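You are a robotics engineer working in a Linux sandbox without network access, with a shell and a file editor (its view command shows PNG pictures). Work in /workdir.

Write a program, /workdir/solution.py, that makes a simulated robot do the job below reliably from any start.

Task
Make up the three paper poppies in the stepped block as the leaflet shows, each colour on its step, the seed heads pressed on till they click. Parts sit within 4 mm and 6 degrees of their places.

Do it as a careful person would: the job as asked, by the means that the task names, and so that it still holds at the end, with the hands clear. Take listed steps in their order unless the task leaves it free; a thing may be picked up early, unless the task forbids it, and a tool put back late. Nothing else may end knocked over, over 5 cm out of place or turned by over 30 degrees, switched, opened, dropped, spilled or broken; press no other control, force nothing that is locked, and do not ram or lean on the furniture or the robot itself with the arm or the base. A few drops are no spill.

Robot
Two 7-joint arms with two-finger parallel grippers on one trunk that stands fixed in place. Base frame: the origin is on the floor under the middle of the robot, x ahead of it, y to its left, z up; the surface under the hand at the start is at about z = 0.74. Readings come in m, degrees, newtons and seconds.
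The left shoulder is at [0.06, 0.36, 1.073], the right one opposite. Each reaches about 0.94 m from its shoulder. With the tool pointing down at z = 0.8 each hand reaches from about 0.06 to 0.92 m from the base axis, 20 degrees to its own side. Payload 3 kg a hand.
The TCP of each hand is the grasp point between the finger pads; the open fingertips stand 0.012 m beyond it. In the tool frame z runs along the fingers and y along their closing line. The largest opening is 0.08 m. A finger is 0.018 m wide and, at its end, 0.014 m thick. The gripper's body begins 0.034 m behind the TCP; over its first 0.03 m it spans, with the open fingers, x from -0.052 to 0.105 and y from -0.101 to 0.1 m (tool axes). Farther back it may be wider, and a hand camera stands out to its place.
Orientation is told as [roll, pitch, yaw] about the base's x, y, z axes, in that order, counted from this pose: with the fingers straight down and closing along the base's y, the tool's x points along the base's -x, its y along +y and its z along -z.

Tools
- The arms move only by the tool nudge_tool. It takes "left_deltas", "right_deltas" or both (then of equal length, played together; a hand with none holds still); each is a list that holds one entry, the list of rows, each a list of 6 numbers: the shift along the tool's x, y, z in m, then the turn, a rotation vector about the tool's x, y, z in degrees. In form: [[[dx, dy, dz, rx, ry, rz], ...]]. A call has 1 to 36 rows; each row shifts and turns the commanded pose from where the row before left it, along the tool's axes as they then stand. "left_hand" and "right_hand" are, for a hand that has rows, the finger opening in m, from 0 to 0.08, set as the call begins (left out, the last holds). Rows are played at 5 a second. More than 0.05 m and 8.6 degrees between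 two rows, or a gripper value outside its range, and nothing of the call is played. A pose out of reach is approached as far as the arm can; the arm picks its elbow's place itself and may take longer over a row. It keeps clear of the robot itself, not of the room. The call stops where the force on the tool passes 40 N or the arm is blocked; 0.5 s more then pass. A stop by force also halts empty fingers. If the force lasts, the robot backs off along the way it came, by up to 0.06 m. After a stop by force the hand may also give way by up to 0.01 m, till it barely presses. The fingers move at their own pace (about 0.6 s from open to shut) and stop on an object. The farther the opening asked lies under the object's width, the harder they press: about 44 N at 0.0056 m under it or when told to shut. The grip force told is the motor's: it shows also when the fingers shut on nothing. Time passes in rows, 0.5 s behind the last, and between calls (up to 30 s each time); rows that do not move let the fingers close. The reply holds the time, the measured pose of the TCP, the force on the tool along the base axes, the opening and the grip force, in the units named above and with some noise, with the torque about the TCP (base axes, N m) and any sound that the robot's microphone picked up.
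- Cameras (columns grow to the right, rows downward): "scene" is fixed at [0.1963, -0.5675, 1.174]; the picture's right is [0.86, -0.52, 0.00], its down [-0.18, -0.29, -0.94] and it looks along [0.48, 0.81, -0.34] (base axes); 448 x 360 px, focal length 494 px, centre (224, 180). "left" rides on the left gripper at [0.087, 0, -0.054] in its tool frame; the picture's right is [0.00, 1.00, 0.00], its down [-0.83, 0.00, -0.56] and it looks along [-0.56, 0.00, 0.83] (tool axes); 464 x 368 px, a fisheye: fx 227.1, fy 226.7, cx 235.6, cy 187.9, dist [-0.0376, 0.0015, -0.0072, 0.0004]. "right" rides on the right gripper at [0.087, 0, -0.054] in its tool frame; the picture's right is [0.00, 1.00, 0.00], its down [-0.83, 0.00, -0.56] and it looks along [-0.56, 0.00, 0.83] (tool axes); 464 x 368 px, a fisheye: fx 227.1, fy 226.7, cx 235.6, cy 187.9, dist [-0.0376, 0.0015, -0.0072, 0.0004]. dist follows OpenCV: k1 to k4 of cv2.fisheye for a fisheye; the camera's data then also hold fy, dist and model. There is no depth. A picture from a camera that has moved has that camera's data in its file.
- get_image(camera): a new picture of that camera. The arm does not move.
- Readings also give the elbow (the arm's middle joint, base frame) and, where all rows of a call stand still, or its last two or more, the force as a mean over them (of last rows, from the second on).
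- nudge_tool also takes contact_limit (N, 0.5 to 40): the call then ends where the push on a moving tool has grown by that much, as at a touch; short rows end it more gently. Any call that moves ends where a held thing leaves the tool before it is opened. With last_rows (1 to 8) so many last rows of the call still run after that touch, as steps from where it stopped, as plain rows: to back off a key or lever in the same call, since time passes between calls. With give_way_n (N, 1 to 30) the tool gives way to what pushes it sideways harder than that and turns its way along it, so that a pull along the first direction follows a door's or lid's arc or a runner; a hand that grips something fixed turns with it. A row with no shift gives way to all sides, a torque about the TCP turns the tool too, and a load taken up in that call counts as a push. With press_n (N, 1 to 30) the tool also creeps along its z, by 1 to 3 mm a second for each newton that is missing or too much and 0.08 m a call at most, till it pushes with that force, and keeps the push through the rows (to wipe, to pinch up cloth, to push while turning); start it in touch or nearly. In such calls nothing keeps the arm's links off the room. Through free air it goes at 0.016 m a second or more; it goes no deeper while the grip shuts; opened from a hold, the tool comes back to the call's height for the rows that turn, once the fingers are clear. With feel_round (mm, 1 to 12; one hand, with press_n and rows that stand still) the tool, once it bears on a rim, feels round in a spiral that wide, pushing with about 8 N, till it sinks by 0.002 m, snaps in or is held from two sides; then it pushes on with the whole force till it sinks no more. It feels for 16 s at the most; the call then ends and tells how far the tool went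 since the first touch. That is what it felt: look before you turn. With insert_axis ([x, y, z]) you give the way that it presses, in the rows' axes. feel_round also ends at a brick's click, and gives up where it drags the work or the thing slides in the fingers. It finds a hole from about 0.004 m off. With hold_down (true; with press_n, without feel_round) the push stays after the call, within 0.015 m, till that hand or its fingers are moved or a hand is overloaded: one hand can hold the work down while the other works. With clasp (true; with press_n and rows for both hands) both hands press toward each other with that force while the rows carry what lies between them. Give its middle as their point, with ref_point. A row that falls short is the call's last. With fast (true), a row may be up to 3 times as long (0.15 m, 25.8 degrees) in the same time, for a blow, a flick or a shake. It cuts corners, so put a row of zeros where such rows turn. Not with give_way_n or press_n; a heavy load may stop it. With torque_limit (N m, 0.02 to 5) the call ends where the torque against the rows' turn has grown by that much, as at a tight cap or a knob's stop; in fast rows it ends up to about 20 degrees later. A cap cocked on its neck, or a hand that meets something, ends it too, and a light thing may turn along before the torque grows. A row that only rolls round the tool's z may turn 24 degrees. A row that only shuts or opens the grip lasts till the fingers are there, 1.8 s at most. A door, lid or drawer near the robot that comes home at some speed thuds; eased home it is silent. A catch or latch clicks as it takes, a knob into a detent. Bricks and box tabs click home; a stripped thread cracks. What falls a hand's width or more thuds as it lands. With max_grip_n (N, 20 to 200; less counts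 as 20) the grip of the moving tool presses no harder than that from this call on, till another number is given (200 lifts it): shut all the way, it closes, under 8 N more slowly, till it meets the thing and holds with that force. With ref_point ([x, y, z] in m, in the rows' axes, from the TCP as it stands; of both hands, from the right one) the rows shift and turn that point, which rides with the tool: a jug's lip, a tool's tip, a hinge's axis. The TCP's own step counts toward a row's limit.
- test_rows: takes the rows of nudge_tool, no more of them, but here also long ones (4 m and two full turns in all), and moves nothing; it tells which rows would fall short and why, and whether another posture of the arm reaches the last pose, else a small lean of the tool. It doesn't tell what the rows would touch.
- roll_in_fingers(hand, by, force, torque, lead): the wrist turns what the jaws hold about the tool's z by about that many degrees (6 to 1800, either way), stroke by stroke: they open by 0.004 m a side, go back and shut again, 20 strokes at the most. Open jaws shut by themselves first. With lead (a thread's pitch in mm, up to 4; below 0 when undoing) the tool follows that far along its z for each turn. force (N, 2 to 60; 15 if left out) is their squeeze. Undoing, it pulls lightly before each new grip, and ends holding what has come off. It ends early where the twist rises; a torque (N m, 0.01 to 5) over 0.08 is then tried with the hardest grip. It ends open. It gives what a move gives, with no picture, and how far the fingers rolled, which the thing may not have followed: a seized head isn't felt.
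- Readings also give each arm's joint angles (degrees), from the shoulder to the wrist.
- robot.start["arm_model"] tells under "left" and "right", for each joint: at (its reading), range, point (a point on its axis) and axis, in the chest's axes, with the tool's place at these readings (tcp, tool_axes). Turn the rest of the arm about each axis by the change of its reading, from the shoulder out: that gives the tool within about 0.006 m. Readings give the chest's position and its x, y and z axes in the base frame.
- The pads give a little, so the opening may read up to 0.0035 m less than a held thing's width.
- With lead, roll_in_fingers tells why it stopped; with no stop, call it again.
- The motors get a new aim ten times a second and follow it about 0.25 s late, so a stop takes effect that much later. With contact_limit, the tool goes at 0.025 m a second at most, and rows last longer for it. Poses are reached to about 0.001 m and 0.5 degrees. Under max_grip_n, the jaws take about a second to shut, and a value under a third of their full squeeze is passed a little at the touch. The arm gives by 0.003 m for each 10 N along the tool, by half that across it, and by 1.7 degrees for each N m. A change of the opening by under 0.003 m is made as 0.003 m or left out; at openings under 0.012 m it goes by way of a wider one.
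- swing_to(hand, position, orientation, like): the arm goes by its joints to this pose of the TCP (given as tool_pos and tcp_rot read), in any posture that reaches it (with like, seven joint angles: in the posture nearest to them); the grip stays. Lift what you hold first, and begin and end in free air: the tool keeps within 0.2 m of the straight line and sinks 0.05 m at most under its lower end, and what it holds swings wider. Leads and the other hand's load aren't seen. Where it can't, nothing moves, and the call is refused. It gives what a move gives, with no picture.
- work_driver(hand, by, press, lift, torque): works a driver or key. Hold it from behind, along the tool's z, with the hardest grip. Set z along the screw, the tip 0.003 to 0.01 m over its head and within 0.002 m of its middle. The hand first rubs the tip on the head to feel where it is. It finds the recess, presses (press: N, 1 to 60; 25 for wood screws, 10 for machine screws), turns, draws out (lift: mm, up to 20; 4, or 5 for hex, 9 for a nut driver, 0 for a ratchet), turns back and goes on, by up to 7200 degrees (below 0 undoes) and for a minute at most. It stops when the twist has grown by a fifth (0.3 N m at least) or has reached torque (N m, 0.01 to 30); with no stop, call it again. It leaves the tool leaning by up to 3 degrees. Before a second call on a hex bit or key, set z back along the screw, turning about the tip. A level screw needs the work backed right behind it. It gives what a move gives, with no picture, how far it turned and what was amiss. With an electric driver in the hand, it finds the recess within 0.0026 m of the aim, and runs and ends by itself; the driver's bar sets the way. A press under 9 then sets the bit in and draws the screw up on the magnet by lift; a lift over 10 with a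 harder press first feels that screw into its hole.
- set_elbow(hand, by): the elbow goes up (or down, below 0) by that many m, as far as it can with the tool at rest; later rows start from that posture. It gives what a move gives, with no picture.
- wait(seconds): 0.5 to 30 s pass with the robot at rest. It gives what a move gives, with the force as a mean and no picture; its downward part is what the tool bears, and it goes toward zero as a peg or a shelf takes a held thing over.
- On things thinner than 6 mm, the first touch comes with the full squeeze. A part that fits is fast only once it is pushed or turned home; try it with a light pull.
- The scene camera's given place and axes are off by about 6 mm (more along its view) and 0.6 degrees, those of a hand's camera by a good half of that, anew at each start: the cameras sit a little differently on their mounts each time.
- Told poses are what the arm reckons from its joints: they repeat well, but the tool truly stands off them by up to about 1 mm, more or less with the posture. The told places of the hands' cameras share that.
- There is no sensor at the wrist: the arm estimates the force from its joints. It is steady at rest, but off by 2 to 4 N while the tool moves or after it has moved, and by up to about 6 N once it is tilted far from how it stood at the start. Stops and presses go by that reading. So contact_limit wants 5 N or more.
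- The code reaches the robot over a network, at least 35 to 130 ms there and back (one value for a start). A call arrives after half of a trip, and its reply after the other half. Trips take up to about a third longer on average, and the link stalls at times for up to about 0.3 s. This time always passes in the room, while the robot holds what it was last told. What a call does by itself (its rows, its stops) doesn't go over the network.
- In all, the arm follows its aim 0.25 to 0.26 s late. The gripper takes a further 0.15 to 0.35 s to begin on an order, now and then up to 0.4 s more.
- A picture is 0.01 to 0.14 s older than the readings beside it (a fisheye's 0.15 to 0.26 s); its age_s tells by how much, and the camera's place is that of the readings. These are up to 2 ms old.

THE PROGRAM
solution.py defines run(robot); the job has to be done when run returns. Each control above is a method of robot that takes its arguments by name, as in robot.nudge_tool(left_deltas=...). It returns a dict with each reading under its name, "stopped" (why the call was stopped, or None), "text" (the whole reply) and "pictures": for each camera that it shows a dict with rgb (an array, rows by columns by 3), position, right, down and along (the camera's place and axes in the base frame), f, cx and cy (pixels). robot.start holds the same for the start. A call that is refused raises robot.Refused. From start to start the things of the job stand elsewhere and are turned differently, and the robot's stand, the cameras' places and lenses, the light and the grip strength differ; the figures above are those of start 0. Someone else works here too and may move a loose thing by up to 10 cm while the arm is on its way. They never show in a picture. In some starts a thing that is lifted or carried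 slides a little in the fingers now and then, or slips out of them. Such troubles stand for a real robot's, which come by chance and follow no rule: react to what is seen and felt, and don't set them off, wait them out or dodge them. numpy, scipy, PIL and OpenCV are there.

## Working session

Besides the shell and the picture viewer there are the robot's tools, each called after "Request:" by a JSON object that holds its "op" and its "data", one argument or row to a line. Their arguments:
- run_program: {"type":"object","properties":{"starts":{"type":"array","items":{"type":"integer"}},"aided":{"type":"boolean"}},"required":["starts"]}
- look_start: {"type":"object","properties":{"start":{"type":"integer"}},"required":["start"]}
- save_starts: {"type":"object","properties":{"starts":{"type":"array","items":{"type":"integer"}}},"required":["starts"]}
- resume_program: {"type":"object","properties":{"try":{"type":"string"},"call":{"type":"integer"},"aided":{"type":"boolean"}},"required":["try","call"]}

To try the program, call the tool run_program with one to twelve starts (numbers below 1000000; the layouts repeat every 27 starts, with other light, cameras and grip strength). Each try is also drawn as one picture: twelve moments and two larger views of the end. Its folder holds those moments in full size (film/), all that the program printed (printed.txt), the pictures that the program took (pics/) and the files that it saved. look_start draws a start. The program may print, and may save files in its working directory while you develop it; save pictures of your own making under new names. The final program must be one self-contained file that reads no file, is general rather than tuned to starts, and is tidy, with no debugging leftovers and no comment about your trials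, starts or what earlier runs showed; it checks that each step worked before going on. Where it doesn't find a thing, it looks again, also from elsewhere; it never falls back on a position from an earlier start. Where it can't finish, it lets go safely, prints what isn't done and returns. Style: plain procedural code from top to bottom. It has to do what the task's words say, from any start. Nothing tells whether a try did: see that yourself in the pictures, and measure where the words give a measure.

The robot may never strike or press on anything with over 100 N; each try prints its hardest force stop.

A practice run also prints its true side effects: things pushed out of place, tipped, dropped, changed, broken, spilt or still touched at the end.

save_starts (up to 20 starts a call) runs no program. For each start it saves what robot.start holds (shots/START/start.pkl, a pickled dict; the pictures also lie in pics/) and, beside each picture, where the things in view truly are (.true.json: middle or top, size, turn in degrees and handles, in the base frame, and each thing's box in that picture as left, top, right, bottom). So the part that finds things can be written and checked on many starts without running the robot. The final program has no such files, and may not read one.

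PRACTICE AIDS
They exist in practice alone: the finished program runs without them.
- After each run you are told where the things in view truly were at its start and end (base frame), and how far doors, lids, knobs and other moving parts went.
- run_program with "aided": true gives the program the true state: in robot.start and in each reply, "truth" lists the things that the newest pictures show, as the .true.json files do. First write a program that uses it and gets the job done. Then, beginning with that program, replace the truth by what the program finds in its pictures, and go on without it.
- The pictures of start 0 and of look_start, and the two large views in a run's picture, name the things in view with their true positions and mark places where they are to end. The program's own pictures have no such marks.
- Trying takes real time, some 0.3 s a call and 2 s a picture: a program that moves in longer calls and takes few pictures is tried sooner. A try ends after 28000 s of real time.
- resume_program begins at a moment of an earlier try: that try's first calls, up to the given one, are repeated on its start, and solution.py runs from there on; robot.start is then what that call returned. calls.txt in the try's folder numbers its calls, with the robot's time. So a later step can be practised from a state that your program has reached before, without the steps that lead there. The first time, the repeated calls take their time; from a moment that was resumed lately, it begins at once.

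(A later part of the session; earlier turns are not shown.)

```bash
cd /workdir; awk '/PUT head 2/{f=1} f' runs/018_start1/log.txt | head -32 | cut -c1-220; echo ......; awk '/PUT head 1/{f=1} f' runs/018_start8/log.txt | head -32 | cut -c1-220; echo .....; grep -B14 -A1 TROUBLE runs/018_start6/log.txt | head -18 | cut -c1-260;  grep -B6 TROUBLE runs/018_start3/log.txt runs/018_start4/log.txt -h | cut -c1-200
```

```text
PUT head 2 call 248
    t=549 l n=12 move [ 606.5  201.8 1030.1] [0.2, -0.2, -57.0] F [-1.6, -0.9, -1.3] op 0.0167  
    t=552 l n=4 move [606.1 202.6 939.4] [0.1, -0.2, -56.5] F [-0.3, 0.3, -0.7] op 0.0167  
  pic 86 left
    t=553 l n=3 move [647.9 229.5 939. ] [0.1, -0.2, -56.5] F [-0.8, -1.2, -1.3] op 0.0167  
  pic 87 left
  hold head m1.00 at [-0.2 -0.1 30.5] change [-0.  -0.1 -0.1] 0.0deg est-true [-1.   0.3 -1. ] tilt 0.1/1 yaw 156/-56.0
  mouth m0.96 [625.9 216.2 882.5] off nominal [-1.2  0.2  0.3]
    t=554 l n=2 move [626.4 215.8 928.6] [0.1, -0.2, -56.5] F [0.5, 0.1, -1.2] op 0.0167  
    t=555 l n=3 move [626.3 216.9 917.7] [0.1, -0.2, -56.5] F [0.4, -0.5, -0.8] op 0.0167  
    t=556 l n=2 move [625.9 216.8 917.4] [0.1, 0.1, -56.8] F [-0.1, -0.3, -0.9] op 0.0167  
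    t=558 l n=4 feel_to [625.8 216.1 906.8] [0.1, 0.1, -56.8] F [-0.7, 0.6, 1.0] op 0.0167  
  feel short [-0.1 -0.4 -0.1]
    t=559 l n=4 push [625.9 216.2 905.7] [0.1, 0.1, -56.8] F [-0.4, 0.5, 1.0] op 0.0167  
    t=560 l n=4 push [626.1 215.7 905.1] [0.1, 0.0, -56.8] F [-0.6, 1.2, 3.5] op 0.0167  
    t=562 l n=4 push [626.1 216.2 905. ] [0.2, 0.0, -56.8] F [-0.4, 0.9, 5.8] op 0.0167  
    t=563 l n=4 push [625.9 216.  904.8] [0.2, -0.1, -56.8] F [0.3, -0.3, 8.8] op 0.0167  
    t=565 l n=4 push [626.5 215.6 904.7] [0.2, -0.2, -56.8] F [0.5, -0.3, 10.1] op 0.0167  
    t=566 l n=4 push [626.4 215.7 904.3] [0.3, -0.2, -56.8] F [0.5, -0.3, 12.0] op 0.0167  
    t=567 l n=4 push [625.6 216.6 903.3] [0.2, -0.2, -56.8] F [0.1, -0.7, 12.3] op 0.0167  
    t=569 l n=4 push [625.4 216.6 902.2] [0.3, -0.2, -56.8] F [-0.3, -0.8, 13.9] op 0.0167  
    t=570 l n=4 push [626.3 216.3 901.2] [0.2, -0.2, -56.8] F [-2.2, -0.2, 13.6] op 0.0167  ['heard: snap']
    t=572 l n=5 push [626.1 216.4 901.2] [0.2, -0.2, -56.8] F [-2.5, -0.3, 11.4] op 0.0167  
    t=574 l n=5 push [625.5 215.9 901.2] [0.2, -0.1, -56.8] F [0.5, 0.1, 8.1] op 0.0167  
    t=575 l n=5 push [625.2 216.3 901.3] [0.2, -0.1, -56.8] F [0.5, -1.0, 3.8] op 0.0167  
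    t=578 l n=7 set_fingers [625.2 216.3 901.5] [0.2, 0.0, -56.8] F [0.5, -0.3, -1.2] op 0.0197  
    t=580 l n=6 move [625.5 216.1 944.9] [0.2, 0.0, -56.8] F [-0.4, -0.4, -3.0] op 0.0197  
  pic 88 left
  seated? head est-true [  1.1   0.1 -44.3] tilt 0.0/1 yaw 68/-56.0
TROUBLE the head does not sit on the pink flower match 0.0
    t=582 l n=7 recover [ 625.5  216.4 1029.4] [0.2, 0.0, -56.8] F [0.6, 0.7, -1.6] op 0.0197  
    t=583 r n=2 recover [ 420.8 -499.8 1052.2] [-0.2, 0.2, 0.2] F [-1.2, 2.0, -0.4] op 0.034  
......
PUT head 1 call 330
    t=747 l n=14 move [ 709.3  288.5 1028.8] [0.1, -0.1, -43.4] F [1.7, -1.2, -0.2] op 0.0167  
    t=750 l n=3 move [709.6 288.7 950. ] [0.0, 0.0, -43.0] F [0.1, -1.3, -0.8] op 0.0167  
  pic 103 left
    t=751 l n=3 move [742.9 325.2 949.5] [0.0, 0.0, -43.0] F [0.9, -1.3, -0.7] op 0.0167  
  pic 104 left
  hold head m1.00 at [ 0.3  0.  30.6] change [-0.   0.   0.4] 0.0deg est-true [-1.3  0.4 -0.6] tilt 0.0/0 yaw 136/-20.0
  mouth m0.92 [725.7 308.3 894.5] off nominal [0.2 0.3 1. ]
    t=752 l n=2 move [726.3 307.9 940.4] [0.0, 0.0, -43.0] F [1.1, -1.0, -1.2] op 0.0167  
    t=753 l n=3 move [726.1 308.  928.5] [0.0, 0.0, -43.0] F [0.9, -1.2, 0.9] op 0.0167  
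    t=755 l n=4 feel_to [726.6 307.9 919.2] [0.0, 0.0, -43.0] F [2.0, -1.6, 0.9] op 0.0167  
  feel short [ 0.7 -0.2  0.1]
    t=756 l n=4 push [726.5 307.8 917.4] [0.0, 0.0, -43.0] F [2.0, -2.3, 0.9] op 0.0167  
    t=758 l n=4 push [726.5 307.8 917.2] [0.0, 0.0, -43.0] F [1.9, -2.3, 2.9] op 0.0167  
    t=759 l n=4 push [726.6 308.5 916.9] [0.1, -0.1, -43.0] F [1.4, -1.6, 6.3] op 0.0167  
    t=761 l n=4 push [726.7 308.  916.9] [0.1, -0.1, -43.0] F [0.4, -1.5, 7.9] op 0.0167  
    t=762 l n=4 push [726.6 307.5 916.9] [0.1, -0.2, -43.0] F [0.9, -1.6, 9.3] op 0.0167  
    t=764 l n=4 push [727.2 308.3 916.8] [0.2, -0.2, -43.0] F [0.8, -1.3, 10.5] op 0.0167  
    t=765 l n=4 push [726.6 307.7 915.8] [0.2, -0.2, -43.0] F [0.3, -1.0, 12.9] op 0.0167  ['heard: snap']
    t=766 l n=5 push [726.  307.6 915.7] [0.1, -0.1, -43.0] F [0.6, -1.1, 9.8] op 0.0167  
    t=768 l n=5 push [726.5 308.3 915.9] [-0.1, -0.1, -43.0] F [-0.1, -2.2, 5.7] op 0.0167  
    t=770 l n=5 push [726.4 308.3 916. ] [-0.1, 0.0, -43.0] F [0.3, -2.2, 2.4] op 0.0167  
    t=772 l n=7 set_fingers [726.4 308.4 916.1] [-0.1, 0.0, -43.0] F [-0.1, -1.5, 2.0] op 0.0217  
    t=774 l n=6 move [725.8 307.8 960.5] [-0.1, 0.0, -43.0] F [2.3, -1.0, -2.6] op 0.022  ['heard: thud']
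  pic 105 left
  seated? head est-true [-4.5 94.  10. ] tilt 0.0/0 yaw 114/-68.0
TROUBLE the head does not sit on the yellow flower match 0.0
    t=776 l n=6 recover [ 726.   307.8 1029. ] [-0.1, 0.0, -43.0] F [0.7, -2.1, -1.6] op 0.022  
    t=777 r n=2 recover [ 420.1 -499.6 1049.6] [0.1, 0.0, 0.1] F [1.3, -0.4, 1.2] op 0.0342  
SURVEY
    t=780 l n=9 move [ 419.5  301.3 1049.3] [-0.2, -0.1, -0.1] F [1.7, -1.6, -0.7] op 0.022  
  pic 106 left
.....
  feel short [ 0.3 -0.1 24.3]
    t=254 l n=2 move [681.7 223.1 896.3] [0.4, 22.5, -91.0] F [-0.9, 0.0, 1.4] op 0.0081  
    t=256 l n=9 feel_to [681.2 223.3 868.7] [0.6, 22.3, -90.6] F [-0.9, 1.1, 2.7] op 0.0081  
  feel short [-0.5  0.3  0.3]
    t=259 l n=7 set_fingers [681.2 223.3 868.7] [0.6, 22.3, -90.6] F [-0.8, 1.2, 1.6] op 0.0221  
    t=260 l n=6 move [681.3 224.1 913.3] [0.6, 22.3, -90.6] F [-0.1, 0.5, 1.4] op 0.0221  
  pic 41 left
  seated? stem est-true [-0.1  1.  -1.4] tilt 0.0/0 yaw -91/-44.0
  seated m0.88
TAKE head at [862.5 -56.3 749. ] build=False [(-1.5, 'r', -150, 30), (-2.1, 'r', -150, 38)]
    t=266 l n=19 move [ 419.2  499.3 1048.9] [-0.4, -0.2, 0.1] F [-1.3, 1.8, 1.7] op 0.0221  
    t=274 r n=33 move [ 875.7  -54.7 1029.4] [-0.2, 29.9, -149.7] F [-0.7, 0.5, -0.7] op 0.044  
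    t=277 r n=7 move [875.3 -54.2 796.3] [0.1, 30.1, -149.5] F [0.9, 1.5, -0.7] op 0.044  
  pic 42 right
TROUBLE the head is not where it was match 0.0
    t=278 l n=2 recover [ 419.6  499.5 1048.8] [-0.3, -0.1, 0.0] F [-1.1, 0.3, 1.1] op 0.0221  
--
    t=861 l n=4 push [682.2 225.4 918.4] [0.0, -0.3, -60.4] F [-0.8, 0.9, 4.1] op 0.0168  
  seated? collar est-true [-1.2 -0.9 -0.2] tilt 0.0/0 yaw -63/116.0
  seated m0.73
TAKE collar at [355.  186.8 739.8] build=True [(3.9, 'l', -155, 0), (3.8, 'l', 10, 0), (3.7, 'l', 25, 0)]
    t=316 l n=18 move [ 354.   186.4 1030.2] [0.1, 0.1, -155.4] F [2.3, 1.1, -0.3] op 0.0339  
    t=318 l n=7 move [354.2 186.3 799.7] [0.1, 0.0, -155.4] F [1.0, 0.6, -0.6] op 0.0339  
  pic 45 left
TROUBLE the collar is not where it was match 0.0
--
  pic 12 left
  close small orange v1 m0.53 moved [-2.4 -0.5 -0.6] est-true [-1.8 -1.1 -0.2] tilt 0.0/0 yaw 127/-56.0
    t=67 l n=2 move [831.3 439.6 802.1] [0.1, -12.0, 0.0] F [-1.3, -0.3, 0.3] op 0.072  
    t=70 l n=10 feel_to [831.6 439.  768. ] [0.1, -12.0, 0.0] F [-3.1, -0.5, 1.0] op 0.072  
  feel short [ 0.5  0.1 -0.2]
  pic 13 left
TROUBLE the small orange is not where it was match 0.4685714285714286
```

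```bash
cd /workdir && ls && cat mk.sh && wc -l dev/*.py && cat dev/p1*.py dev/p2*.py
```

```text
dev
mk.sh
pics
runs
shots
solution.py
start0
tmp
#!/bin/sh
cd /workdir
cat dev/p[1-9].py > solution.py
[ "$1" = final ] || cat dev/dbg.py >> solution.py
python3 -m py_compile solution.py && rm -rf __pycache__ && wc -l solution.py
   37 dev/cam.py
   65 dev/dbg.py
   32 dev/e1.py
   11 dev/e10.py
   38 dev/e2.py
   26 dev/e3.py
   68 dev/e4.py
   44 dev/e5.py
    9 dev/e6.py
   12 dev/e7.py
   32 dev/e8.py
    9 dev/e9.py
   57 dev/lib0.py
  114 dev/p1.py
  232 dev/p2.py
  146 dev/p3.py
  218 dev/p4.py
  388 dev/p5.py
 1538 total
"""Makes up three paper poppies in the stepped block.

Things are found with the hand cameras, by fitting their outlines to the pictures.
Poses are 4 x 4 matrices; a part's own z runs up its axis from its foot.
"""
import cv2
import numpy as np
from scipy.spatial.transform import Rotation

MM = 0.001
TABLE = 0.74
UP = np.array([0.0, 0.0, 1.0])


# ---------------------------------------------------------------- geometry

def frame(position=(0, 0, 0), rotation=np.eye(3)):
    pose = np.eye(4)
    pose[:3, :3], pose[:3, 3] = rotation, position
    return pose


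def turn(axes, degrees):
    return Rotation.from_euler(axes, degrees, degrees=True).as_matrix()


def carry(pose, points):
    return np.asarray(points, float) @ pose[:3, :3].T + pose[:3, 3]


def shifted(pose, by):
    return frame(pose[:3, 3] + by, pose[:3, :3])


def unit(vectors):
    return vectors / (np.linalg.norm(vectors, axis=-1, keepdims=True) + 1e-12)


def heading(vector):
    return np.degrees(np.arctan2(vector[1], vector[0]))


def angle(a, b):
    return np.degrees(np.arccos(np.clip(unit(a) @ unit(b), -1, 1)))


def apart(a, b):
    """Level distance between two poses."""
    return np.linalg.norm(a[:2, 3] - b[:2, 3])


def tool_axes(yaw, pitch=0):
    """Fingers down at pitch 0; a positive pitch raises the camera's side."""
    return turn('xyz', [0, pitch, yaw]) @ np.diag([-1.0, 1.0, -1.0])


# ---------------------------------------------------------------- shapes: lists of (convex piece, colour)

def lathe(*profile):
    """Points of a turned body, from (radius, height) pairs in mm."""
    a = np.radians(np.arange(0, 360, 15))
    return np.vstack([np.c_[r * np.cos(a), r * np.sin(a), np.full(len(a), z)] for r, z in profile]) * MM


def box(xs, ys, zs):
    return np.array([(x, y, z) for x in xs for y in ys for z in zs], float) * MM


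def cup_shape(colour, petals, rim, top, belly):
    along = np.linspace(-1, 1, 9)
    a, radius = np.pi / petals * along, rim - 0.06 * rim * along ** 2 + 0.3 * along
    edge = np.c_[radius * np.cos(a), radius * np.sin(a), top - 3.9 * along ** 2 - along] * MM
    petal = np.vstack([edge, lathe((11, 0), *belly)])
    return [(petal @ turn('z', 360 / petals * k), colour) for k in range(petals)] + [(lathe((2.6, 8)), 'hole')]


def pad_shape(opening):
    half = opening / MM / 2
    pad = np.vstack([box((-9, 9), (half + 0.8, half + 9.3), (-4.8,)), box((-9, 9), (half, half + 9.4), (10.1,)),
                     box((-6.5, 6.5), (half,), (1.5, 6))])
    return [(pad, 'dark'), (pad * [1, -1, 1], 'dark')]


def finger_pieces(opening):
    half = opening / MM / 2
    bend = box((-9, 9), (half + 8, half + 15), (-5,))
    knee = box((-10, 10), (half + 20, half + 28), (-18,))
    tip = np.vstack([box((-9, 9), (half, half + 14), (11,)), box((-9, 9), (half, half + 15), (-5,))])
    finger = [tip, np.vstack([bend, knee]), np.vstack([knee, box((-13, 13), (half + 14, half + 32), (-34,))])]
    return finger + [piece * [1, -1, 1] for piece in finger]


CAMERA = frame((0.0867, 0, -0.0536), turn('y', -34.22) @ turn('z', 90))
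PALM = [box((-20, 20), (y, y + 20), (-34, -45)) for y in range(-100, 100, 20)]
COLOURS = ('orange', 'yellow', 'pink')
STEP_TOPS = (54, 42, 30)
HOLES = np.array([(94 * (k - 1), 0, top) for k, top in enumerate(STEP_TOPS)]) * MM
LEAF = np.array([(x, side * y, z) for side in (1, -1) for x, y, z in
                 ((8, 3.4, 4.2), (26, 11.4, 13.4), (32, 10.4, 15.9), (38, 5.8, 18.4), (42.8, 0, 19.8))]) * MM
SHAPES = {
    'block': [(box((-141, 94 * k - 47), (-35.8, 35.8), (0, top)), 'grey') for k, top in enumerate(STEP_TOPS)]
             + [(lathe((4.7, 0)) + hole, 'hole') for hole in HOLES],
    'rack': [(box((-82, 82), (-24, 24), (0, 26)), None)],
    'stem': [(lathe((4.3, 0), (4.3, 112)), 'green'), (lathe((4.3, 43.5), (7.5, 48), (7.5, 50)), 'green'),
             (lathe((2.5, 112), (2.5, 137)), None)],
    'collar': [(lathe((9, 0), (9, 19.8)), 'green'), (LEAF, 'green'), (LEAF * [-1, 1, 1], 'green'),
               (lathe((4.8, 19.8)), 'hole')],
    'head': [(lathe((8.5, 0.2), (10, 9), (10.6, 18.4)), 'dark'),
             (lathe((8.8, 18.4), (8.7, 22), (8.3, 27), (7.6, 30.6)), 'pale')],
    **{'large ' + colour: cup_shape(colour, 5, 41.3, 29, ((24, 7), (34, 16))) for colour in COLOURS},
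    **{'small ' + colour: cup_shape(colour, 4, 28.3, 27, ((21, 7), (24.5, 16))) for colour in COLOURS},
}


# ---------------------------------------------------------------- pictures

def project(view, points):
    """Pixels of world points in a fisheye view."""
    x, y, z = np.moveaxis((points - view['pose'][:3, 3]) @ view['pose'][:3, :3], -1, 0)
    r = np.hypot(x, y) + 1e-9
    t = np.minimum(np.arctan2(r, z), 1.4)
    scale = t * np.polyval([*view['dist'][::-1], 1], t * t) / r
    return np.stack([view['cx'] + view['f'] * x * scale, view['cy'] + view['fy'] * y * scale], -1)


def sample(image, pixels, nearest=False):
    pixels = pixels.astype(np.float32)
    return cv2.remap(image, pixels[..., 0], pixels[..., 1], cv2.INTER_NEAREST if nearest else cv2.INTER_LINEAR)


def chroma(rgb):
    r, g, b = np.moveaxis(rgb / rgb.sum(-1, keepdims=True), -1, 0)
    return (r - g) / 2 ** 0.5, (r + g - 2 * b) / 6 ** 0.5


def colour_masks(rgb):
    """Masks by colour, of a picture that is scaled to make the table white."""
    x, y = chroma(rgb + 0.01)
    strength, hue = np.hypot(x, y), np.degrees(np.arctan2(y, x))
    light = rgb.mean(-1)
    masks = {
        'green': (strength > 0.075) & ((hue > 135) | (hue < -165)),
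        'orange': (strength > 0.17) & (hue > 40) & (hue < 71),
        'yellow': (strength > 0.11) & (hue >= 71) & (hue < 105),
        'pink': (strength > 0.11) & (hue > -40) & (hue < 10),
        'pale': (x < -0.027) & (x > -0.1) & (abs(y) < 0.045),
        'table': (abs(x) < 0.03) & (abs(y) < 0.045) & (light > 0.5),
    }
    around = [cv2.morphologyEx(light, cv2.MORPH_CLOSE, np.ones((n, n), np.uint8)) for n in (21, 51)]
    masks['hole'] = light < 0.75 * around[0]
    masks['dark'] = (light < 0.6 * around[1]) & (strength < 0.2) & ~masks['green'] & ((y < -0.03) | (light < 0.3))
    masks['grey'] = (y < -0.045) & (abs(x + 0.02) < 0.05) & ~masks['dark']
    masks['table'] = cv2.erode((masks['table'] & ~masks['hole']).astype(np.uint8), np.ones((5, 5), np.uint8))
    return {name: mask.astype(np.uint8) for name, mask in masks.items()}


def make_view(picture, pose, wood):
    """A picture made ready for fitting; pose is the camera's, wood the table's colour in that camera."""
    view = {key: picture[key] for key in ('f', 'fy', 'cx', 'cy', 'dist')}
    view['pose'] = pose
    rgb = cv2.GaussianBlur(picture['rgb'].astype(np.float32), (0, 0), 0.8)
    rows, columns = np.indices(rgb.shape[:2])
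    view['open'] = ((np.hypot(columns - view['cx'], rows - view['cy']) < view['f'] * 0.97)
                    & (rows > 1) & (rows < rgb.shape[0] - 2)).astype(np.uint8)
    on_table = (np.hypot(*chroma(rgb / wood + 0.01)) < 0.04) & (view['open'] > 0)
    view['rgb'] = rgb / np.median(rgb[on_table], 0) if on_table.sum() > 5000 else rgb / wood
    view.update(colour_masks(view['rgb']))
    return view


def hide(view, pieces, pose):
    """The view without what these convex pieces cover."""
    mask = view['open'].copy()
    for piece in pieces:
        hull = cv2.convexHull(project(view, carry(pose, piece)).round().astype(np.int32))
        cv2.fillConvexPoly(mask, hull, 0)
        cv2.polylines(mask, [hull], True, 0, 5)
    return {**view, 'open': mask}


def hide_things(view, things):
    for thing in things:
        view = hide(view, [points for points, _ in SHAPES[thing['kind']]], thing['pose'])
    return view


def outline(shape, pose, view):
    """Points on a thing's outline as the camera sees it, their outward normals and their colours."""
    eye = view['pose'][:3, 3]
    pieces = [(carry(pose, points), colour) for points, colour in shape]
    axis = unit(np.vstack([points for points, _ in pieces]).mean(0) - eye)
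    across = unit(np.cross(axis, view['pose'][:3, 1]))
    basis = np.array([across, np.cross(axis, across)]).T

    def flat(points):
        return view['f'] * ((points - eye) @ basis) / np.maximum((points - eye) @ axis, 0.01)[:, None]

    hulls = []
    for points, _ in pieces:
        ring = points[cv2.convexHull(flat(points).astype(np.float32), returnPoints=False)[:, 0]]
        hulls.append((ring, unit(np.cross(np.roll(ring, -1, 0) - ring, ring - eye))))
    found = []
    for k, (ring, normals) in enumerate(hulls):
        ring = np.vstack([ring, ring[:1]])
        run = np.r_[0, np.cumsum(np.linalg.norm(np.diff(flat(ring), axis=0), axis=1))]
        at = np.linspace(0, run[-1], int(np.clip(run[-1] / 2, 12, 200)), endpoint=False)
        points = np.stack([np.interp(at, run, ring[:, i]) for i in range(3)], 1)
        free = np.full(len(at), pieces[k][1] is not None)
        for j, (_, sides) in enumerate(hulls):
            if j != k and 'hole' not in (pieces[j][1], pieces[k][1]):
                free &= (unit(points - eye) @ sides.T).max(1) > (1e-4 if j < k else -1e-4)
        found.append((points[free], normals[np.searchsorted(run, at[free], 'right') - 1],
                      np.full(free.sum(), pieces[k][1], object)))
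    return [np.concatenate(column) for column in zip(*found)]


def edges(shape, pose, view, reach):
    """How many pixels outward the picture's edge lies from each visible outline point (nan: none in reach)."""
    points, normals, colours = outline(shape, pose, view)
    seen = sample(view['open'], project(view, points[None]), True)[0] > 0 if len(points) else []
    points, normals, colours = points[seen], normals[seen], colours[seen]
    pixel = np.linalg.norm(points - view['pose'][:3, 3], axis=1) / view['f']
    if not len(points):
        return points, normals, pixel, np.zeros(0)
    steps = np.arange(-reach - 2.25, reach + 2.5, 0.5)
    lines = project(view, points[:, None] + (normals * pixel[:, None])[:, None] * steps[:, None])
    inside = np.zeros(lines.shape[:2], bool)
    for colour in set(colours):
        inside[colours == colour] = sample(view[colour], lines[colours == colour], True)
    middles = steps[:-1] + 0.25
    leaves = inside[:, :-1] & ~inside[:, 1:] & (abs(middles) <= reach) & (sample(view['open'], lines, True)[:, 1:] > 0)
    offset = middles[np.where(leaves, abs(middles), 99).argmin(1)]
    sharpness = (np.diff(sample(view['rgb'], lines), axis=1) ** 2).sum(-1) ** 2 + 1e-12
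    for _ in range(3):
        weight = sharpness * np.exp(-0.5 * ((middles - offset[:, None]) / 1.3) ** 2)
        offset = weight @ middles / weight.sum(1)
    return points, normals / pixel[:, None], pixel, np.where(leaves.any(1), offset, np.nan)


def fit(shape, guess, views, shift, twist, about=None, reach=8):
    """Moves a guessed pose till the thing's outline lies on the pictures' edges.

    shift (mm) and twist (degrees) tell how unsure the guess is, along the axes and round the origin of `about`.
    Returns the pose and the share of the visible outline that matches.
    """
    about = frame(guess[:3, 3]) if about is None else about
    doubt = np.r_[np.ones(3) * shift * MM, np.radians(np.ones(3) * twist)] + 1e-7
    change, pose = np.zeros(6), guess
    for span in (reach, reach, reach, reach / 2, reach / 2, 3, 3, 2.5, 2.5):
        points, normals, _, offset = map(np.concatenate, zip(*(edges(shape, pose, view, max(span, 2.5))
                                                               for view in views)))
        good = np.isfinite(offset)
        slope = np.hstack([normals @ about[:3, :3],
                           np.cross(points - about[:3, 3], normals) @ about[:3, :3]])[good] * doubt
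        step = np.zeros(6)
        for _ in range(3):
            weight = 1 / (1 + ((offset[good] - slope @ step) / max(span / 3, 0.8)) ** 2) ** 2
            step = np.linalg.solve((slope.T * weight) @ slope + np.eye(6), (slope.T * weight) @ offset[good] - change)
        change += step
        motion = change * doubt
        pose = about @ frame(motion[:3], Rotation.from_rotvec(motion[3:]).as_matrix()) @ np.linalg.inv(about) @ guess
    return pose, (abs(offset[good]) < 1.5).sum() / max(len(offset), 15)


def best_fit(shape, guesses, views, shift, twist, **options):
    return max((fit(shape, guess, views, shift, twist, **options) for guess in guesses), key=lambda found: found[1])


def camera_mount(pictures, wood):
    """Where a hand's camera truly sits on the tool, from where the open finger pads show."""
    views = [make_view(picture, CAMERA, wood) for picture in pictures]
    about = frame(CAMERA[:3, 3])
    guesses = [frame(CAMERA[:3, :3] @ [x, y, 0]) for x in (-0.004, 0.004) for y in (-0.004, 0.004)]
    pads, _ = best_fit(pad_shape(0.08), guesses, views[:2], 4, 0.1, about=about, reach=16)
    pads, match = fit(pad_shape(0.08), pads, views, 4, 0.1, about=about, reach=4)
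    return np.linalg.inv(pads) @ CAMERA, match


# ---------------------------------------------------------------- finding things

CELL = 0.003
GRID = np.stack(np.meshgrid(np.arange(0.2, 1.1, CELL), np.arange(-0.5, 0.9, CELL), indexing='ij'), -1)


def from_above(views, colour, height):
    """For each cell of a level plane: the share of the views, nearer ones first, that show the colour there."""
    points = np.dstack([GRID, np.full(GRID.shape[:2], TABLE + height)])
    total, weights = 0, 1e-6
    for view in views:
        pixels = project(view, points)
        weight = sample(view['open'], pixels, True) / ((points - view['pose'][:3, 3]) ** 2).sum(-1) ** 2
        total, weights = total + weight * sample(view[colour], pixels, True), weights + weight
    return total / weights


def patches(mask, least, most):
    """Middle and long direction of each patch of the grid whose area in square cm lies in this range."""
    count, labels, stats, _ = cv2.connectedComponentsWithStats(mask.astype(np.uint8))
    for k in range(1, count):
        if least <= stats[k, cv2.CC_STAT_AREA] * (100 * CELL) ** 2 <= most:
            cells = GRID[labels == k]
            yield cells.mean(0), heading(np.linalg.svd(cells - cells.mean(0), full_matrices=False)[2][0])


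def nearest_views(views, pose, count=3):
    showing = [view for view in views if sample(view['open'], project(view, pose[None, None, :3, 3]), True).any()]
    return sorted(showing, key=lambda view: np.linalg.norm(view['pose'][:3, 3] - pose[:3, 3]))[:count]


def middle(kind, pose):
    return carry(pose, [0, 0, 0.0155 if kind == 'head' else 0])


def fit_resting(kind, guess, views, reach=8):
    """Fits a thing that rests on the table: it can only be shifted along it and turned."""
    return fit(SHAPES[kind], guess, views, np.array([6, 6, 0.3]), np.array([0, 0, 25]),
               about=frame(middle(kind, guess)), reach=reach)


def resting_guesses(kind, place, direction):
    if kind == 'head':
        return [frame([*place, TABLE + 0.009], turn('yz', [90, direction + yaw])) @ frame([0, 0, -0.0155])
                for yaw in range(0, 360, 60)]
    yaws = {'block': (0, 180), 'collar': (0,)}.get(kind, (0, 24, 48))
    return [frame([*place, TABLE], turn('z', direction + yaw)) for yaw in yaws]


def detect(kind, views):
    """All things of a kind that these views show at rest, as (pose, match), the best match first."""
    if kind == 'stem':
        upright = np.mean([from_above(views, 'green', z) for z in np.arange(0.035, 0.116, 0.016)], 0)
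        found = [fit(SHAPES[kind], frame([*place, TABLE + 0.006]), nearest_views(views, frame([*place, TABLE + 0.07])),
                     np.array([4, 4, 0.5]), 0.3, reach=5) for place, _ in patches(upright > 0.55, 0.05, 6)]
    else:
        colour, height, least, most = {
            'block': ('grey', 0.03, 120, 420), 'collar': ('green', 0.012, 3, 40), 'head': ('pale', 0.012, 0.5, 9),
            'large': (kind[6:], 0.02, 25, 110), 'small': (kind[6:], 0.018, 8, 45)}[kind.split()[0]]
        found = []
        for place, direction in patches(from_above(views, colour, height) > 0.5, least, most):
            near = nearest_views(views, frame([*place, TABLE + height]))
            if near:
                tries = [fit_resting(kind, guess, near) for guess in resting_guesses(kind, place, direction)]
                found.append(fit_resting(kind, max(tries, key=lambda tried: tried[1])[0], near))
    return sorted(found, key=lambda thing: -thing[1])
```

```bash
cd /workdir && cat dev/p3*.py dev/p4*.py
```

```text
# ---------------------------------------------------------------- moving and looking

SIDE = {'left': 1, 'right': -1}
OTHER = {'left': 'right', 'right': 'left'}
CRUISE = 1.03
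STILL = [[0.0] * 6]


class Trouble(Exception):
    """A step did not go as planned."""


def shoulder(hand):
    return np.array([0.06, 0.36 * SIDE[hand], 1.073])


def tool(job, hand):
    return frame(job['reply'][hand + '_tool_pos'], turn('xyz', job['reply'][hand + '_tcp_rot']) @ tool_axes(0))


def opening_of(job, hand):
    return job['reply'][hand + '_opening']


def bearing(hand, pose):
    return heading(pose[:3, 3] - shoulder(hand))


def wrist_turn(hand, pose):
    """Degrees by which the wrist is turned from the middle of its range."""
    return (heading(pose[:3, 1]) - bearing(hand, pose) + 45 * SIDE[hand] + 90) % 360 - 180


def rows_through(hand, poses, step=0.045):
    """Rows along straight lines through these poses, turning the way round that the wrist can go."""
    path = poses[:1]
    for start, goal in zip(poses, poses[1:]):
        spin = wrist_turn(hand, goal) + bearing(hand, goal) - wrist_turn(hand, start) - bearing(hand, start)
        lean = Rotation.from_matrix((turn('z', spin) @ start[:3, :3]).T @ goal[:3, :3]).as_rotvec(degrees=True)
        shift = goal[:3, 3] - start[:3, 3]
        count = int(max(np.linalg.norm(shift) / step, (abs(spin) + np.linalg.norm(lean)) / 8)) + 1
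        for t in np.arange(1, count + 1) / count:
            leaning = Rotation.from_rotvec(t * lean, degrees=True).as_matrix()
            path.append(frame(start[:3, 3] + t * shift, turn('z', t * spin) @ start[:3, :3] @ leaning))
    steps = [np.linalg.inv(a) @ b for a, b in zip(path, path[1:])]
    return [[*map(float, s[:3, 3]), *map(float, Rotation.from_matrix(s[:3, :3]).as_rotvec(degrees=True))]
            for s in steps]


def play(job, hand, rows, opening=None, **options):
    """Plays rows; returns why they were stopped, if they were."""
    if opening is not None:
        options[hand + '_hand'] = opening
    for first in range(0, len(rows), 36):
        job['reply'] = job['robot'].nudge_tool(**{hand + '_deltas': [rows[first:first + 36]]}, **options)
        job['heard'] += [line for line in job['reply']['text'].splitlines() if line.startswith('heard')]
        if job['reply']['stopped']:
            break
    return job['reply']['stopped']


def set_fingers(job, hand, opening, force=20):
    play(job, hand, STILL * 7, opening, max_grip_n=force)
    return opening_of(job, hand)


def head_for(job, hand, poses, step, **options):
    """Goes through these poses; returns why it was stopped, and how far from the last it ended.

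    Rows count from the commanded pose, which is not told: it is reckoned between the goal and the measured pose.
    """
    stopped = play(job, hand, rows_through(hand, [job['aim'][hand], *poses], step) + STILL, **options)
    goal, reached = poses[-1], tool(job, hand)
    miss = reached[:3, 3] - goal[:3, 3]
    twist = Rotation.from_matrix(reached[:3, :3] @ goal[:3, :3].T).as_rotvec()
    if stopped or np.linalg.norm(miss) > 0.004 or np.linalg.norm(twist) > 0.03:
        job['aim'][hand] = reached
    else:
        job['aim'][hand] = frame(goal[:3, 3] + 0.4 * miss, Rotation.from_rotvec(0.4 * twist).as_matrix() @ goal[:3, :3])
    return stopped, np.linalg.norm(miss)


def move(job, hand, *poses, step=0.045, **options):
    """Moves through free air."""
    stopped, miss = head_for(job, hand, poses, step, **options)
    if stopped or miss > 0.015:
        raise Trouble(f'the {hand} hand did not get there: {stopped or "out of reach"}')
    return miss


def settle(job, hand, goal):
    for _ in range(4):
        if move(job, hand, goal, step=0.01) < 0.8 * MM:
            break


def feel_to(job, hand, goal):
    """Moves slowly till a touch, and returns how far from the goal that is. A stop that does not recur was none."""
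    last = np.inf
    for limit in (6, 5, 5, 5):
        stopped, miss = head_for(job, hand, [goal], 0.004, contact_limit=limit)
        if not stopped or miss < 0.002 or last - miss < 0.002 or 'as much as was asked' not in stopped:
            break
        last = miss
        head_for(job, hand, [tool(job, hand) @ frame([0, 0, -0.001])], 0.004)
    return miss


def aloft(pose):
    return shifted(pose, UP * max(CRUISE - pose[2, 3], 0))


def travel(job, hand, goal, **options):
    """Goes up, over and down, and keeps the elbow up."""
    move(job, hand, aloft(job['aim'][hand]), aloft(goal), **options)
    if abs(job['reply'][hand + '_joint angles'][2]) > 20:
        job['reply'] = job['robot'].set_elbow(hand=hand, by=0.2)
    if goal[2, 3] < CRUISE:
        move(job, hand, goal)


def park(job, hand):
    rest = frame((0.42, 0.5 * SIDE[hand], 1.05), tool_axes(0))
    if apart(tool(job, hand), rest) > 0.02:
        travel(job, hand, rest)


def in_reach(job, hand, pose):
    rows = rows_through(hand, [tool(job, hand), aloft(tool(job, hand)), aloft(pose), pose], 1)
    return len(rows) > 36 or 'every row is in reach' in job['robot'].test_rows(**{hand + '_deltas': [rows]})


def snapshot(job, hand):
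    return job['robot'].get_image(camera=hand)['pictures'][hand]


def view_of(job, hand, picture, pose, opening):
    view = make_view(picture, pose @ job['mount'][hand], job['wood'][hand])
    view['tool'] = pose
    return hide(view, finger_pieces(opening) + PALM, pose)


def look(job, hand):
    return view_of(job, hand, snapshot(job, hand), tool(job, hand), opening_of(job, hand))


# ---------------------------------------------------------------- planning

# Heights are the part's foot over the stem's foot: where it meets its guide, where it is let go, where it ends.
# Openings: to come over the part, to grip it, the range read while holding it, to let it go on the stem.
PARTS = {
    'stem': dict(grip=0.106, meets=0.024, let_go=0.0005, seat=0, spins=range(0, 360, 15), force=40, play=0.0012,
                 free=0.022, shut=0, holding=(0.005, 0.0095), loose=0.022),
    'collar': dict(grip=0.014, meets=0.137, let_go=0.090, seat=0.050, spins=(0, 180), force=20, play=0.0006,
                   free=0.034, shut=0, holding=(0.012, 0.020), loose=0.028),
    'large': dict(grip=0.026, meets=0.137, let_go=0.113, seat=0.112, spins=range(0, 360, 72), force=20, play=0.0015,
                  free=0.026, shut=0.0395, holding=(0.033, 0.0385), loose=0.026),
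    'small': dict(grip=0.024, meets=0.137, let_go=0.125, seat=0.120, spins=range(0, 360, 90), force=20, play=0.0015,
                  free=0.072, shut=0, holding=(0.042, 0.056), loose=0.058),
    'head': dict(grip=0.0045, meets=0.137, let_go=0.131, seat=0.128, spins=range(0, 360, 15), force=25, play=0.001,
                 free=0.044, shut=0, holding=(0.014, 0.033), loose=0.022),
}
LEAF_YAWS = (35, -53, 20)
HEAD_TO_PRESS = frame((0, 0, 0.0305), tool_axes(0))
MARGINS = (1, 2, 4, 7)
ENOUGH, AMPLE = -5, 2.5


def facts(kind):
    return PARTS[kind.split()[0]]


def cloud(xs, ys, zs):
    return box(*(np.linspace(a, b, int(abs(b - a) / 9) + 2) for a, b in (xs, ys, zs)))


BODY = np.vstack([cloud((-21, 21), (-102, 102), (-34, -60)), cloud((-30, 30), (-102, 102), (-75, -105)),
                  cloud((-52, -30), (-18, 18), (-40, -77)), cloud((80, 105), (-15, 15), (-45, -75)),
                  cloud((30, 100), (-12, 12), (-80, -90)), cloud((-15, 15), (-100, 90), (-145, -145)),
                  lathe(*((45, -z) for z in range(105, 200, 12)))])


def hand_points(opening):
    half = opening / MM / 2
    finger = np.vstack([cloud((-9, 9), (half, half + 14), (12, -5)), cloud((-10, 10), (half + 15, half + 22), (-11, -11)),
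                        cloud((-12, 12), (half + 20, half + 30), (-18, -34))])
    return np.vstack([finger, finger * [1, -1, 1], BODY])


def forearm(hand, pose):
    """Points under the wrist and the forearm, and how much farther the arm could stretch."""
    wrist = carry(pose, [0, 0, -0.207])
    back = shoulder(hand) - wrist
    joint = wrist + 0.088 * unit(back - (back @ pose[:3, 2]) * pose[:3, 2])
    span = np.linalg.norm(shoulder(hand) - joint)
    along = min((0.393 ** 2 + span ** 2 - 0.327 ** 2) / (2 * span), 0.393)
    elbow = joint + unit(shoulder(hand) - joint) * along + UP * (0.393 ** 2 - along ** 2) ** 0.5
    axis = np.vstack([np.linspace(wrist, joint, 5), np.linspace(joint, (joint + elbow) / 2, 9)])
    return (axis[:, None] + lathe((50, -25), (25, -52))).reshape(-1, 3), 0.719 - span


def cells(points):
    index = np.rint((points[..., :2] - GRID[0, 0]) / CELL).astype(np.int32)
    return np.clip(index, 0, np.array(GRID.shape[:2], np.int32) - 1)


def widened(heights, by):
    return cv2.dilate(heights, cv2.getStructuringElement(cv2.MORPH_ELLIPSE, (2 * by + 1, 2 * by + 1)))


def relief(things):
    """Height of these things over the table, for each cell."""
    heights = np.zeros(GRID.shape[:2], np.float32)
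    for thing in things:
        for points, _ in SHAPES[thing['kind']]:
            points = carry(thing['pose'], points)
            hull = cv2.convexHull(cells(points)[:, ::-1].copy())
            heights = np.maximum(heights, cv2.fillConvexPoly(0 * heights, hull, points[:, 2].max() - TABLE))
    return heights


def unknown_things(views, known):
    """Heights up to which something else may stand: no view sees the table through there."""
    layers = np.cumprod([from_above(views, 'table', z) == 0 for z in np.arange(0.04, 0.26, 0.04)], 0).sum(0)
    layers[(widened(relief(known), 7) > 0) | (GRID[..., 0] < 0.36)] = 0
    heights = np.where(layers > 0, 0.04 * layers + 0.02, 0).astype(np.float32)
    return [widened(heights, by) for by in (2, 6, 11)]


def surroundings(things):
    """The relief of these things, grown by each of the margins."""
    heights = relief(things)
    return [widened(heights + (heights > 0) * np.float32(by * 1.7 * MM), by) for by in MARGINS]


def rate(job, hand, pose, opening, around):
    """How good a pose of the hand is: 4 with room all round, less where it is tight or awkward."""
    arm, slack = forearm(hand, pose)
    slack = min(slack, forearm(hand, aloft(pose))[1] + 0.004)
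    twist = abs(wrist_turn(hand, pose))
    points = np.vstack([carry(pose, hand_points(opening)), arm])
    height, at = points[:, 2] - TABLE, tuple(cells(points).T)
    room = sum((height > level[at]).all() for level in around)
    if slack < 0.002 or twist > 150 or not room or carry(pose, BODY)[:, 2].min() < TABLE + 0.005:
        return -np.inf
    crowding = sum((height < level[at]).mean() ** 0.5 for level in job['unknown'])
    return room - 4 * crowding - angle(pose[:3, 2], -UP) / 40 - (twist / 150) ** 4 - 0.004 / slack


def seat_of(job, kind, step, height='seat', spin=0):
    """A part's pose on the stem of a step."""
    yaw = spin + (LEAF_YAWS[step] if kind == 'collar' else 0)
    return job['block'] @ frame(HOLES[step] + UP * (facts(kind)[height] - PARTS['stem']['meets']), turn('z', yaw))


def flower(job, step, kinds):
    return [{'kind': kind, 'pose': seat_of(job, kind, step)} for kind in kinds]


def recipe(step):
    return ['stem', 'collar', 'large ' + COLOURS[step], 'small ' + COLOURS[step], 'head']


def things_there(job, but_part=None, but_step=None, finished=False):
    """What stands on the table now, or at worst once the flowers are finished."""
    things = [{'kind': 'block', 'pose': job['block']}, *job['fixtures']]
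    things += [part for part in job['loose'] if part is not but_part and not (finished and part['kind'] == 'stem')]
    for step in range(3):
        if step != but_step:
            things += flower(job, step, recipe(step) if finished else job['built'][step])
    return things


def grasps(part, for_building):
    """Tool poses that grip a part; only some of them hold it as it has to be held for building."""
    kind, pose = part['kind'], part['pose']
    point, pitches = carry(pose, UP * facts(kind)['grip']), (0, 12, -12, 22, -22, 30, -30, 38, 45)
    yaws = np.arange(0, 360, 15)
    if kind == 'collar':
        yaws = heading(pose[:3, 0]) + np.array([0, 180, 15, 195, -15, 165])
    if kind == 'head' and for_building:
        yaws = [heading(pose[:3, 2])]
    elif kind == 'head':
        point = middle(kind, pose)
        yaws = heading(pose[:3, 2]) + np.array([0, 20, -20, 90, 100, 80, 180, 200, 160, 270, 280, 260])
    if kind.startswith('large') or (for_building and kind != 'stem'):
        pitches = (0,)
    for pitch in pitches:
        lowest = TABLE + 0.002 + 0.012 * np.cos(np.radians(pitch)) + 0.009 * np.sin(np.radians(abs(pitch)))
        for yaw in yaws:
            pose = frame(point, tool_axes(yaw, pitch)) @ frame([0, 0, -0.005])
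            yield shifted(pose, UP * max(lowest - pose[2, 3], 0))


def picker(job, kind):
    """The builder takes parts up itself, but a head is handed to it, so that it holds the head by the top."""
    return OTHER[job['builder']] if kind == 'head' else job['builder']


def rated_grasps(job, part, around, for_building):
    """(rating, hand, tool pose) for the grasps that can be made, the best first."""
    hands = [picker(job, part['kind'])] if for_building else SIDE
    rated = [(rate(job, hand, pose, facts(part['kind'])['free'], around), hand, pose)
             for hand in hands for pose in grasps(part, for_building)]
    return sorted((grasp for grasp in rated if grasp[0] > ENOUGH), key=lambda grasp: -grasp[0])


def best_rating(job, part, around, for_building):
    return max([-np.inf] + [grasp[0] for grasp in rated_grasps(job, part, around, for_building)])


def best_spin(job, kind, step, held, around):
    """(rating, spin) for the best way round to put on a part that sits at `held` in the builder's hand."""
    return max((rate(job, job['builder'], seat_of(job, kind, step, 'let_go', spin) @ np.linalg.inv(held),
                     facts(kind)['loose'], around), spin) for spin in facts(kind)['spins'])


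def building_grasps(job, part, step):
    """The grasps of a part, rated by how well it can be taken up and put on."""
    rated = rated_grasps(job, part, surroundings(things_there(job, part)), True)[:16]
    if part['kind'] == 'head':
        return rated
    around = surroundings(things_there(job, part, step))
    rated = [(rating - 4 + best_spin(job, part['kind'], step, np.linalg.inv(pose) @ part['pose'], around)[0], hand, pose)
             for rating, hand, pose in rated]
    return sorted((grasp for grasp in rated if grasp[0] > -np.inf), key=lambda grasp: -grasp[0])


def should_move(job, part, its_turn):
    """Whether a part is better moved to a free spot now than taken up where it lies at its turn."""
    later = surroundings(things_there(job, part, finished=not its_turn))
    staying = best_rating(job, part, later, True)
    if part['kind'] == 'stem' or staying >= AMPLE:
        return False
    moving = best_rating(job, part, surroundings(things_there(job, part)), False)
    return moving > staying + 0.7 and (moving >= AMPLE or moving >= best_rating(job, part, later, False))


def free_spot(job, hand, part, held):
    """A tool pose that sets a held part down where it is easily taken up for building."""
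    kind, resting = part['kind'], part['pose']
    now, later = (surroundings(things_there(job, part, finished=finished)) for finished in (False, True))
    taken = (later[0] > 0) | (now[0] > 0) | (job['unknown'][0] > 0) | ~job['bare']
    space = cv2.distanceTransform((~taken).astype(np.uint8), cv2.DIST_L2, 5) * CELL
    far = np.maximum(*(np.linalg.norm(GRID - shoulder(h)[:2], axis=-1) for h in (hand, picker(job, kind))))
    way = np.linalg.norm(GRID - resting[:2, 3], axis=-1)
    worth = np.where((far < 0.75) & (GRID[..., 0] > 0.36) & (space > 0.05), np.minimum(space, 0.09) - 0.03 * way, -1)
    options = []
    for cell in np.argsort(-worth[::8, ::8], axis=None)[:25]:
        place = GRID[::8, ::8].reshape(-1, 2)[cell]
        for yaw in range(0, 360, 45):
            centre = middle(kind, resting)
            pose = frame([*place, centre[2]], turn('z', yaw)) @ frame(-centre) @ resting
            rating = rate(job, hand, pose @ np.linalg.inv(held), facts(kind)['free'], now)
            if rating > ENOUGH:
                rating = min(rating, best_rating(job, {'kind': kind, 'pose': pose}, later, True))
                options.append((rating, pose @ np.linalg.inv(held)))
        if any(rating > 3.3 for rating, _ in options):
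            break
    if not options:
        raise Trouble(f'there is no free spot for the {kind}')
    return max(options, key=lambda option: option[0])[1]
```

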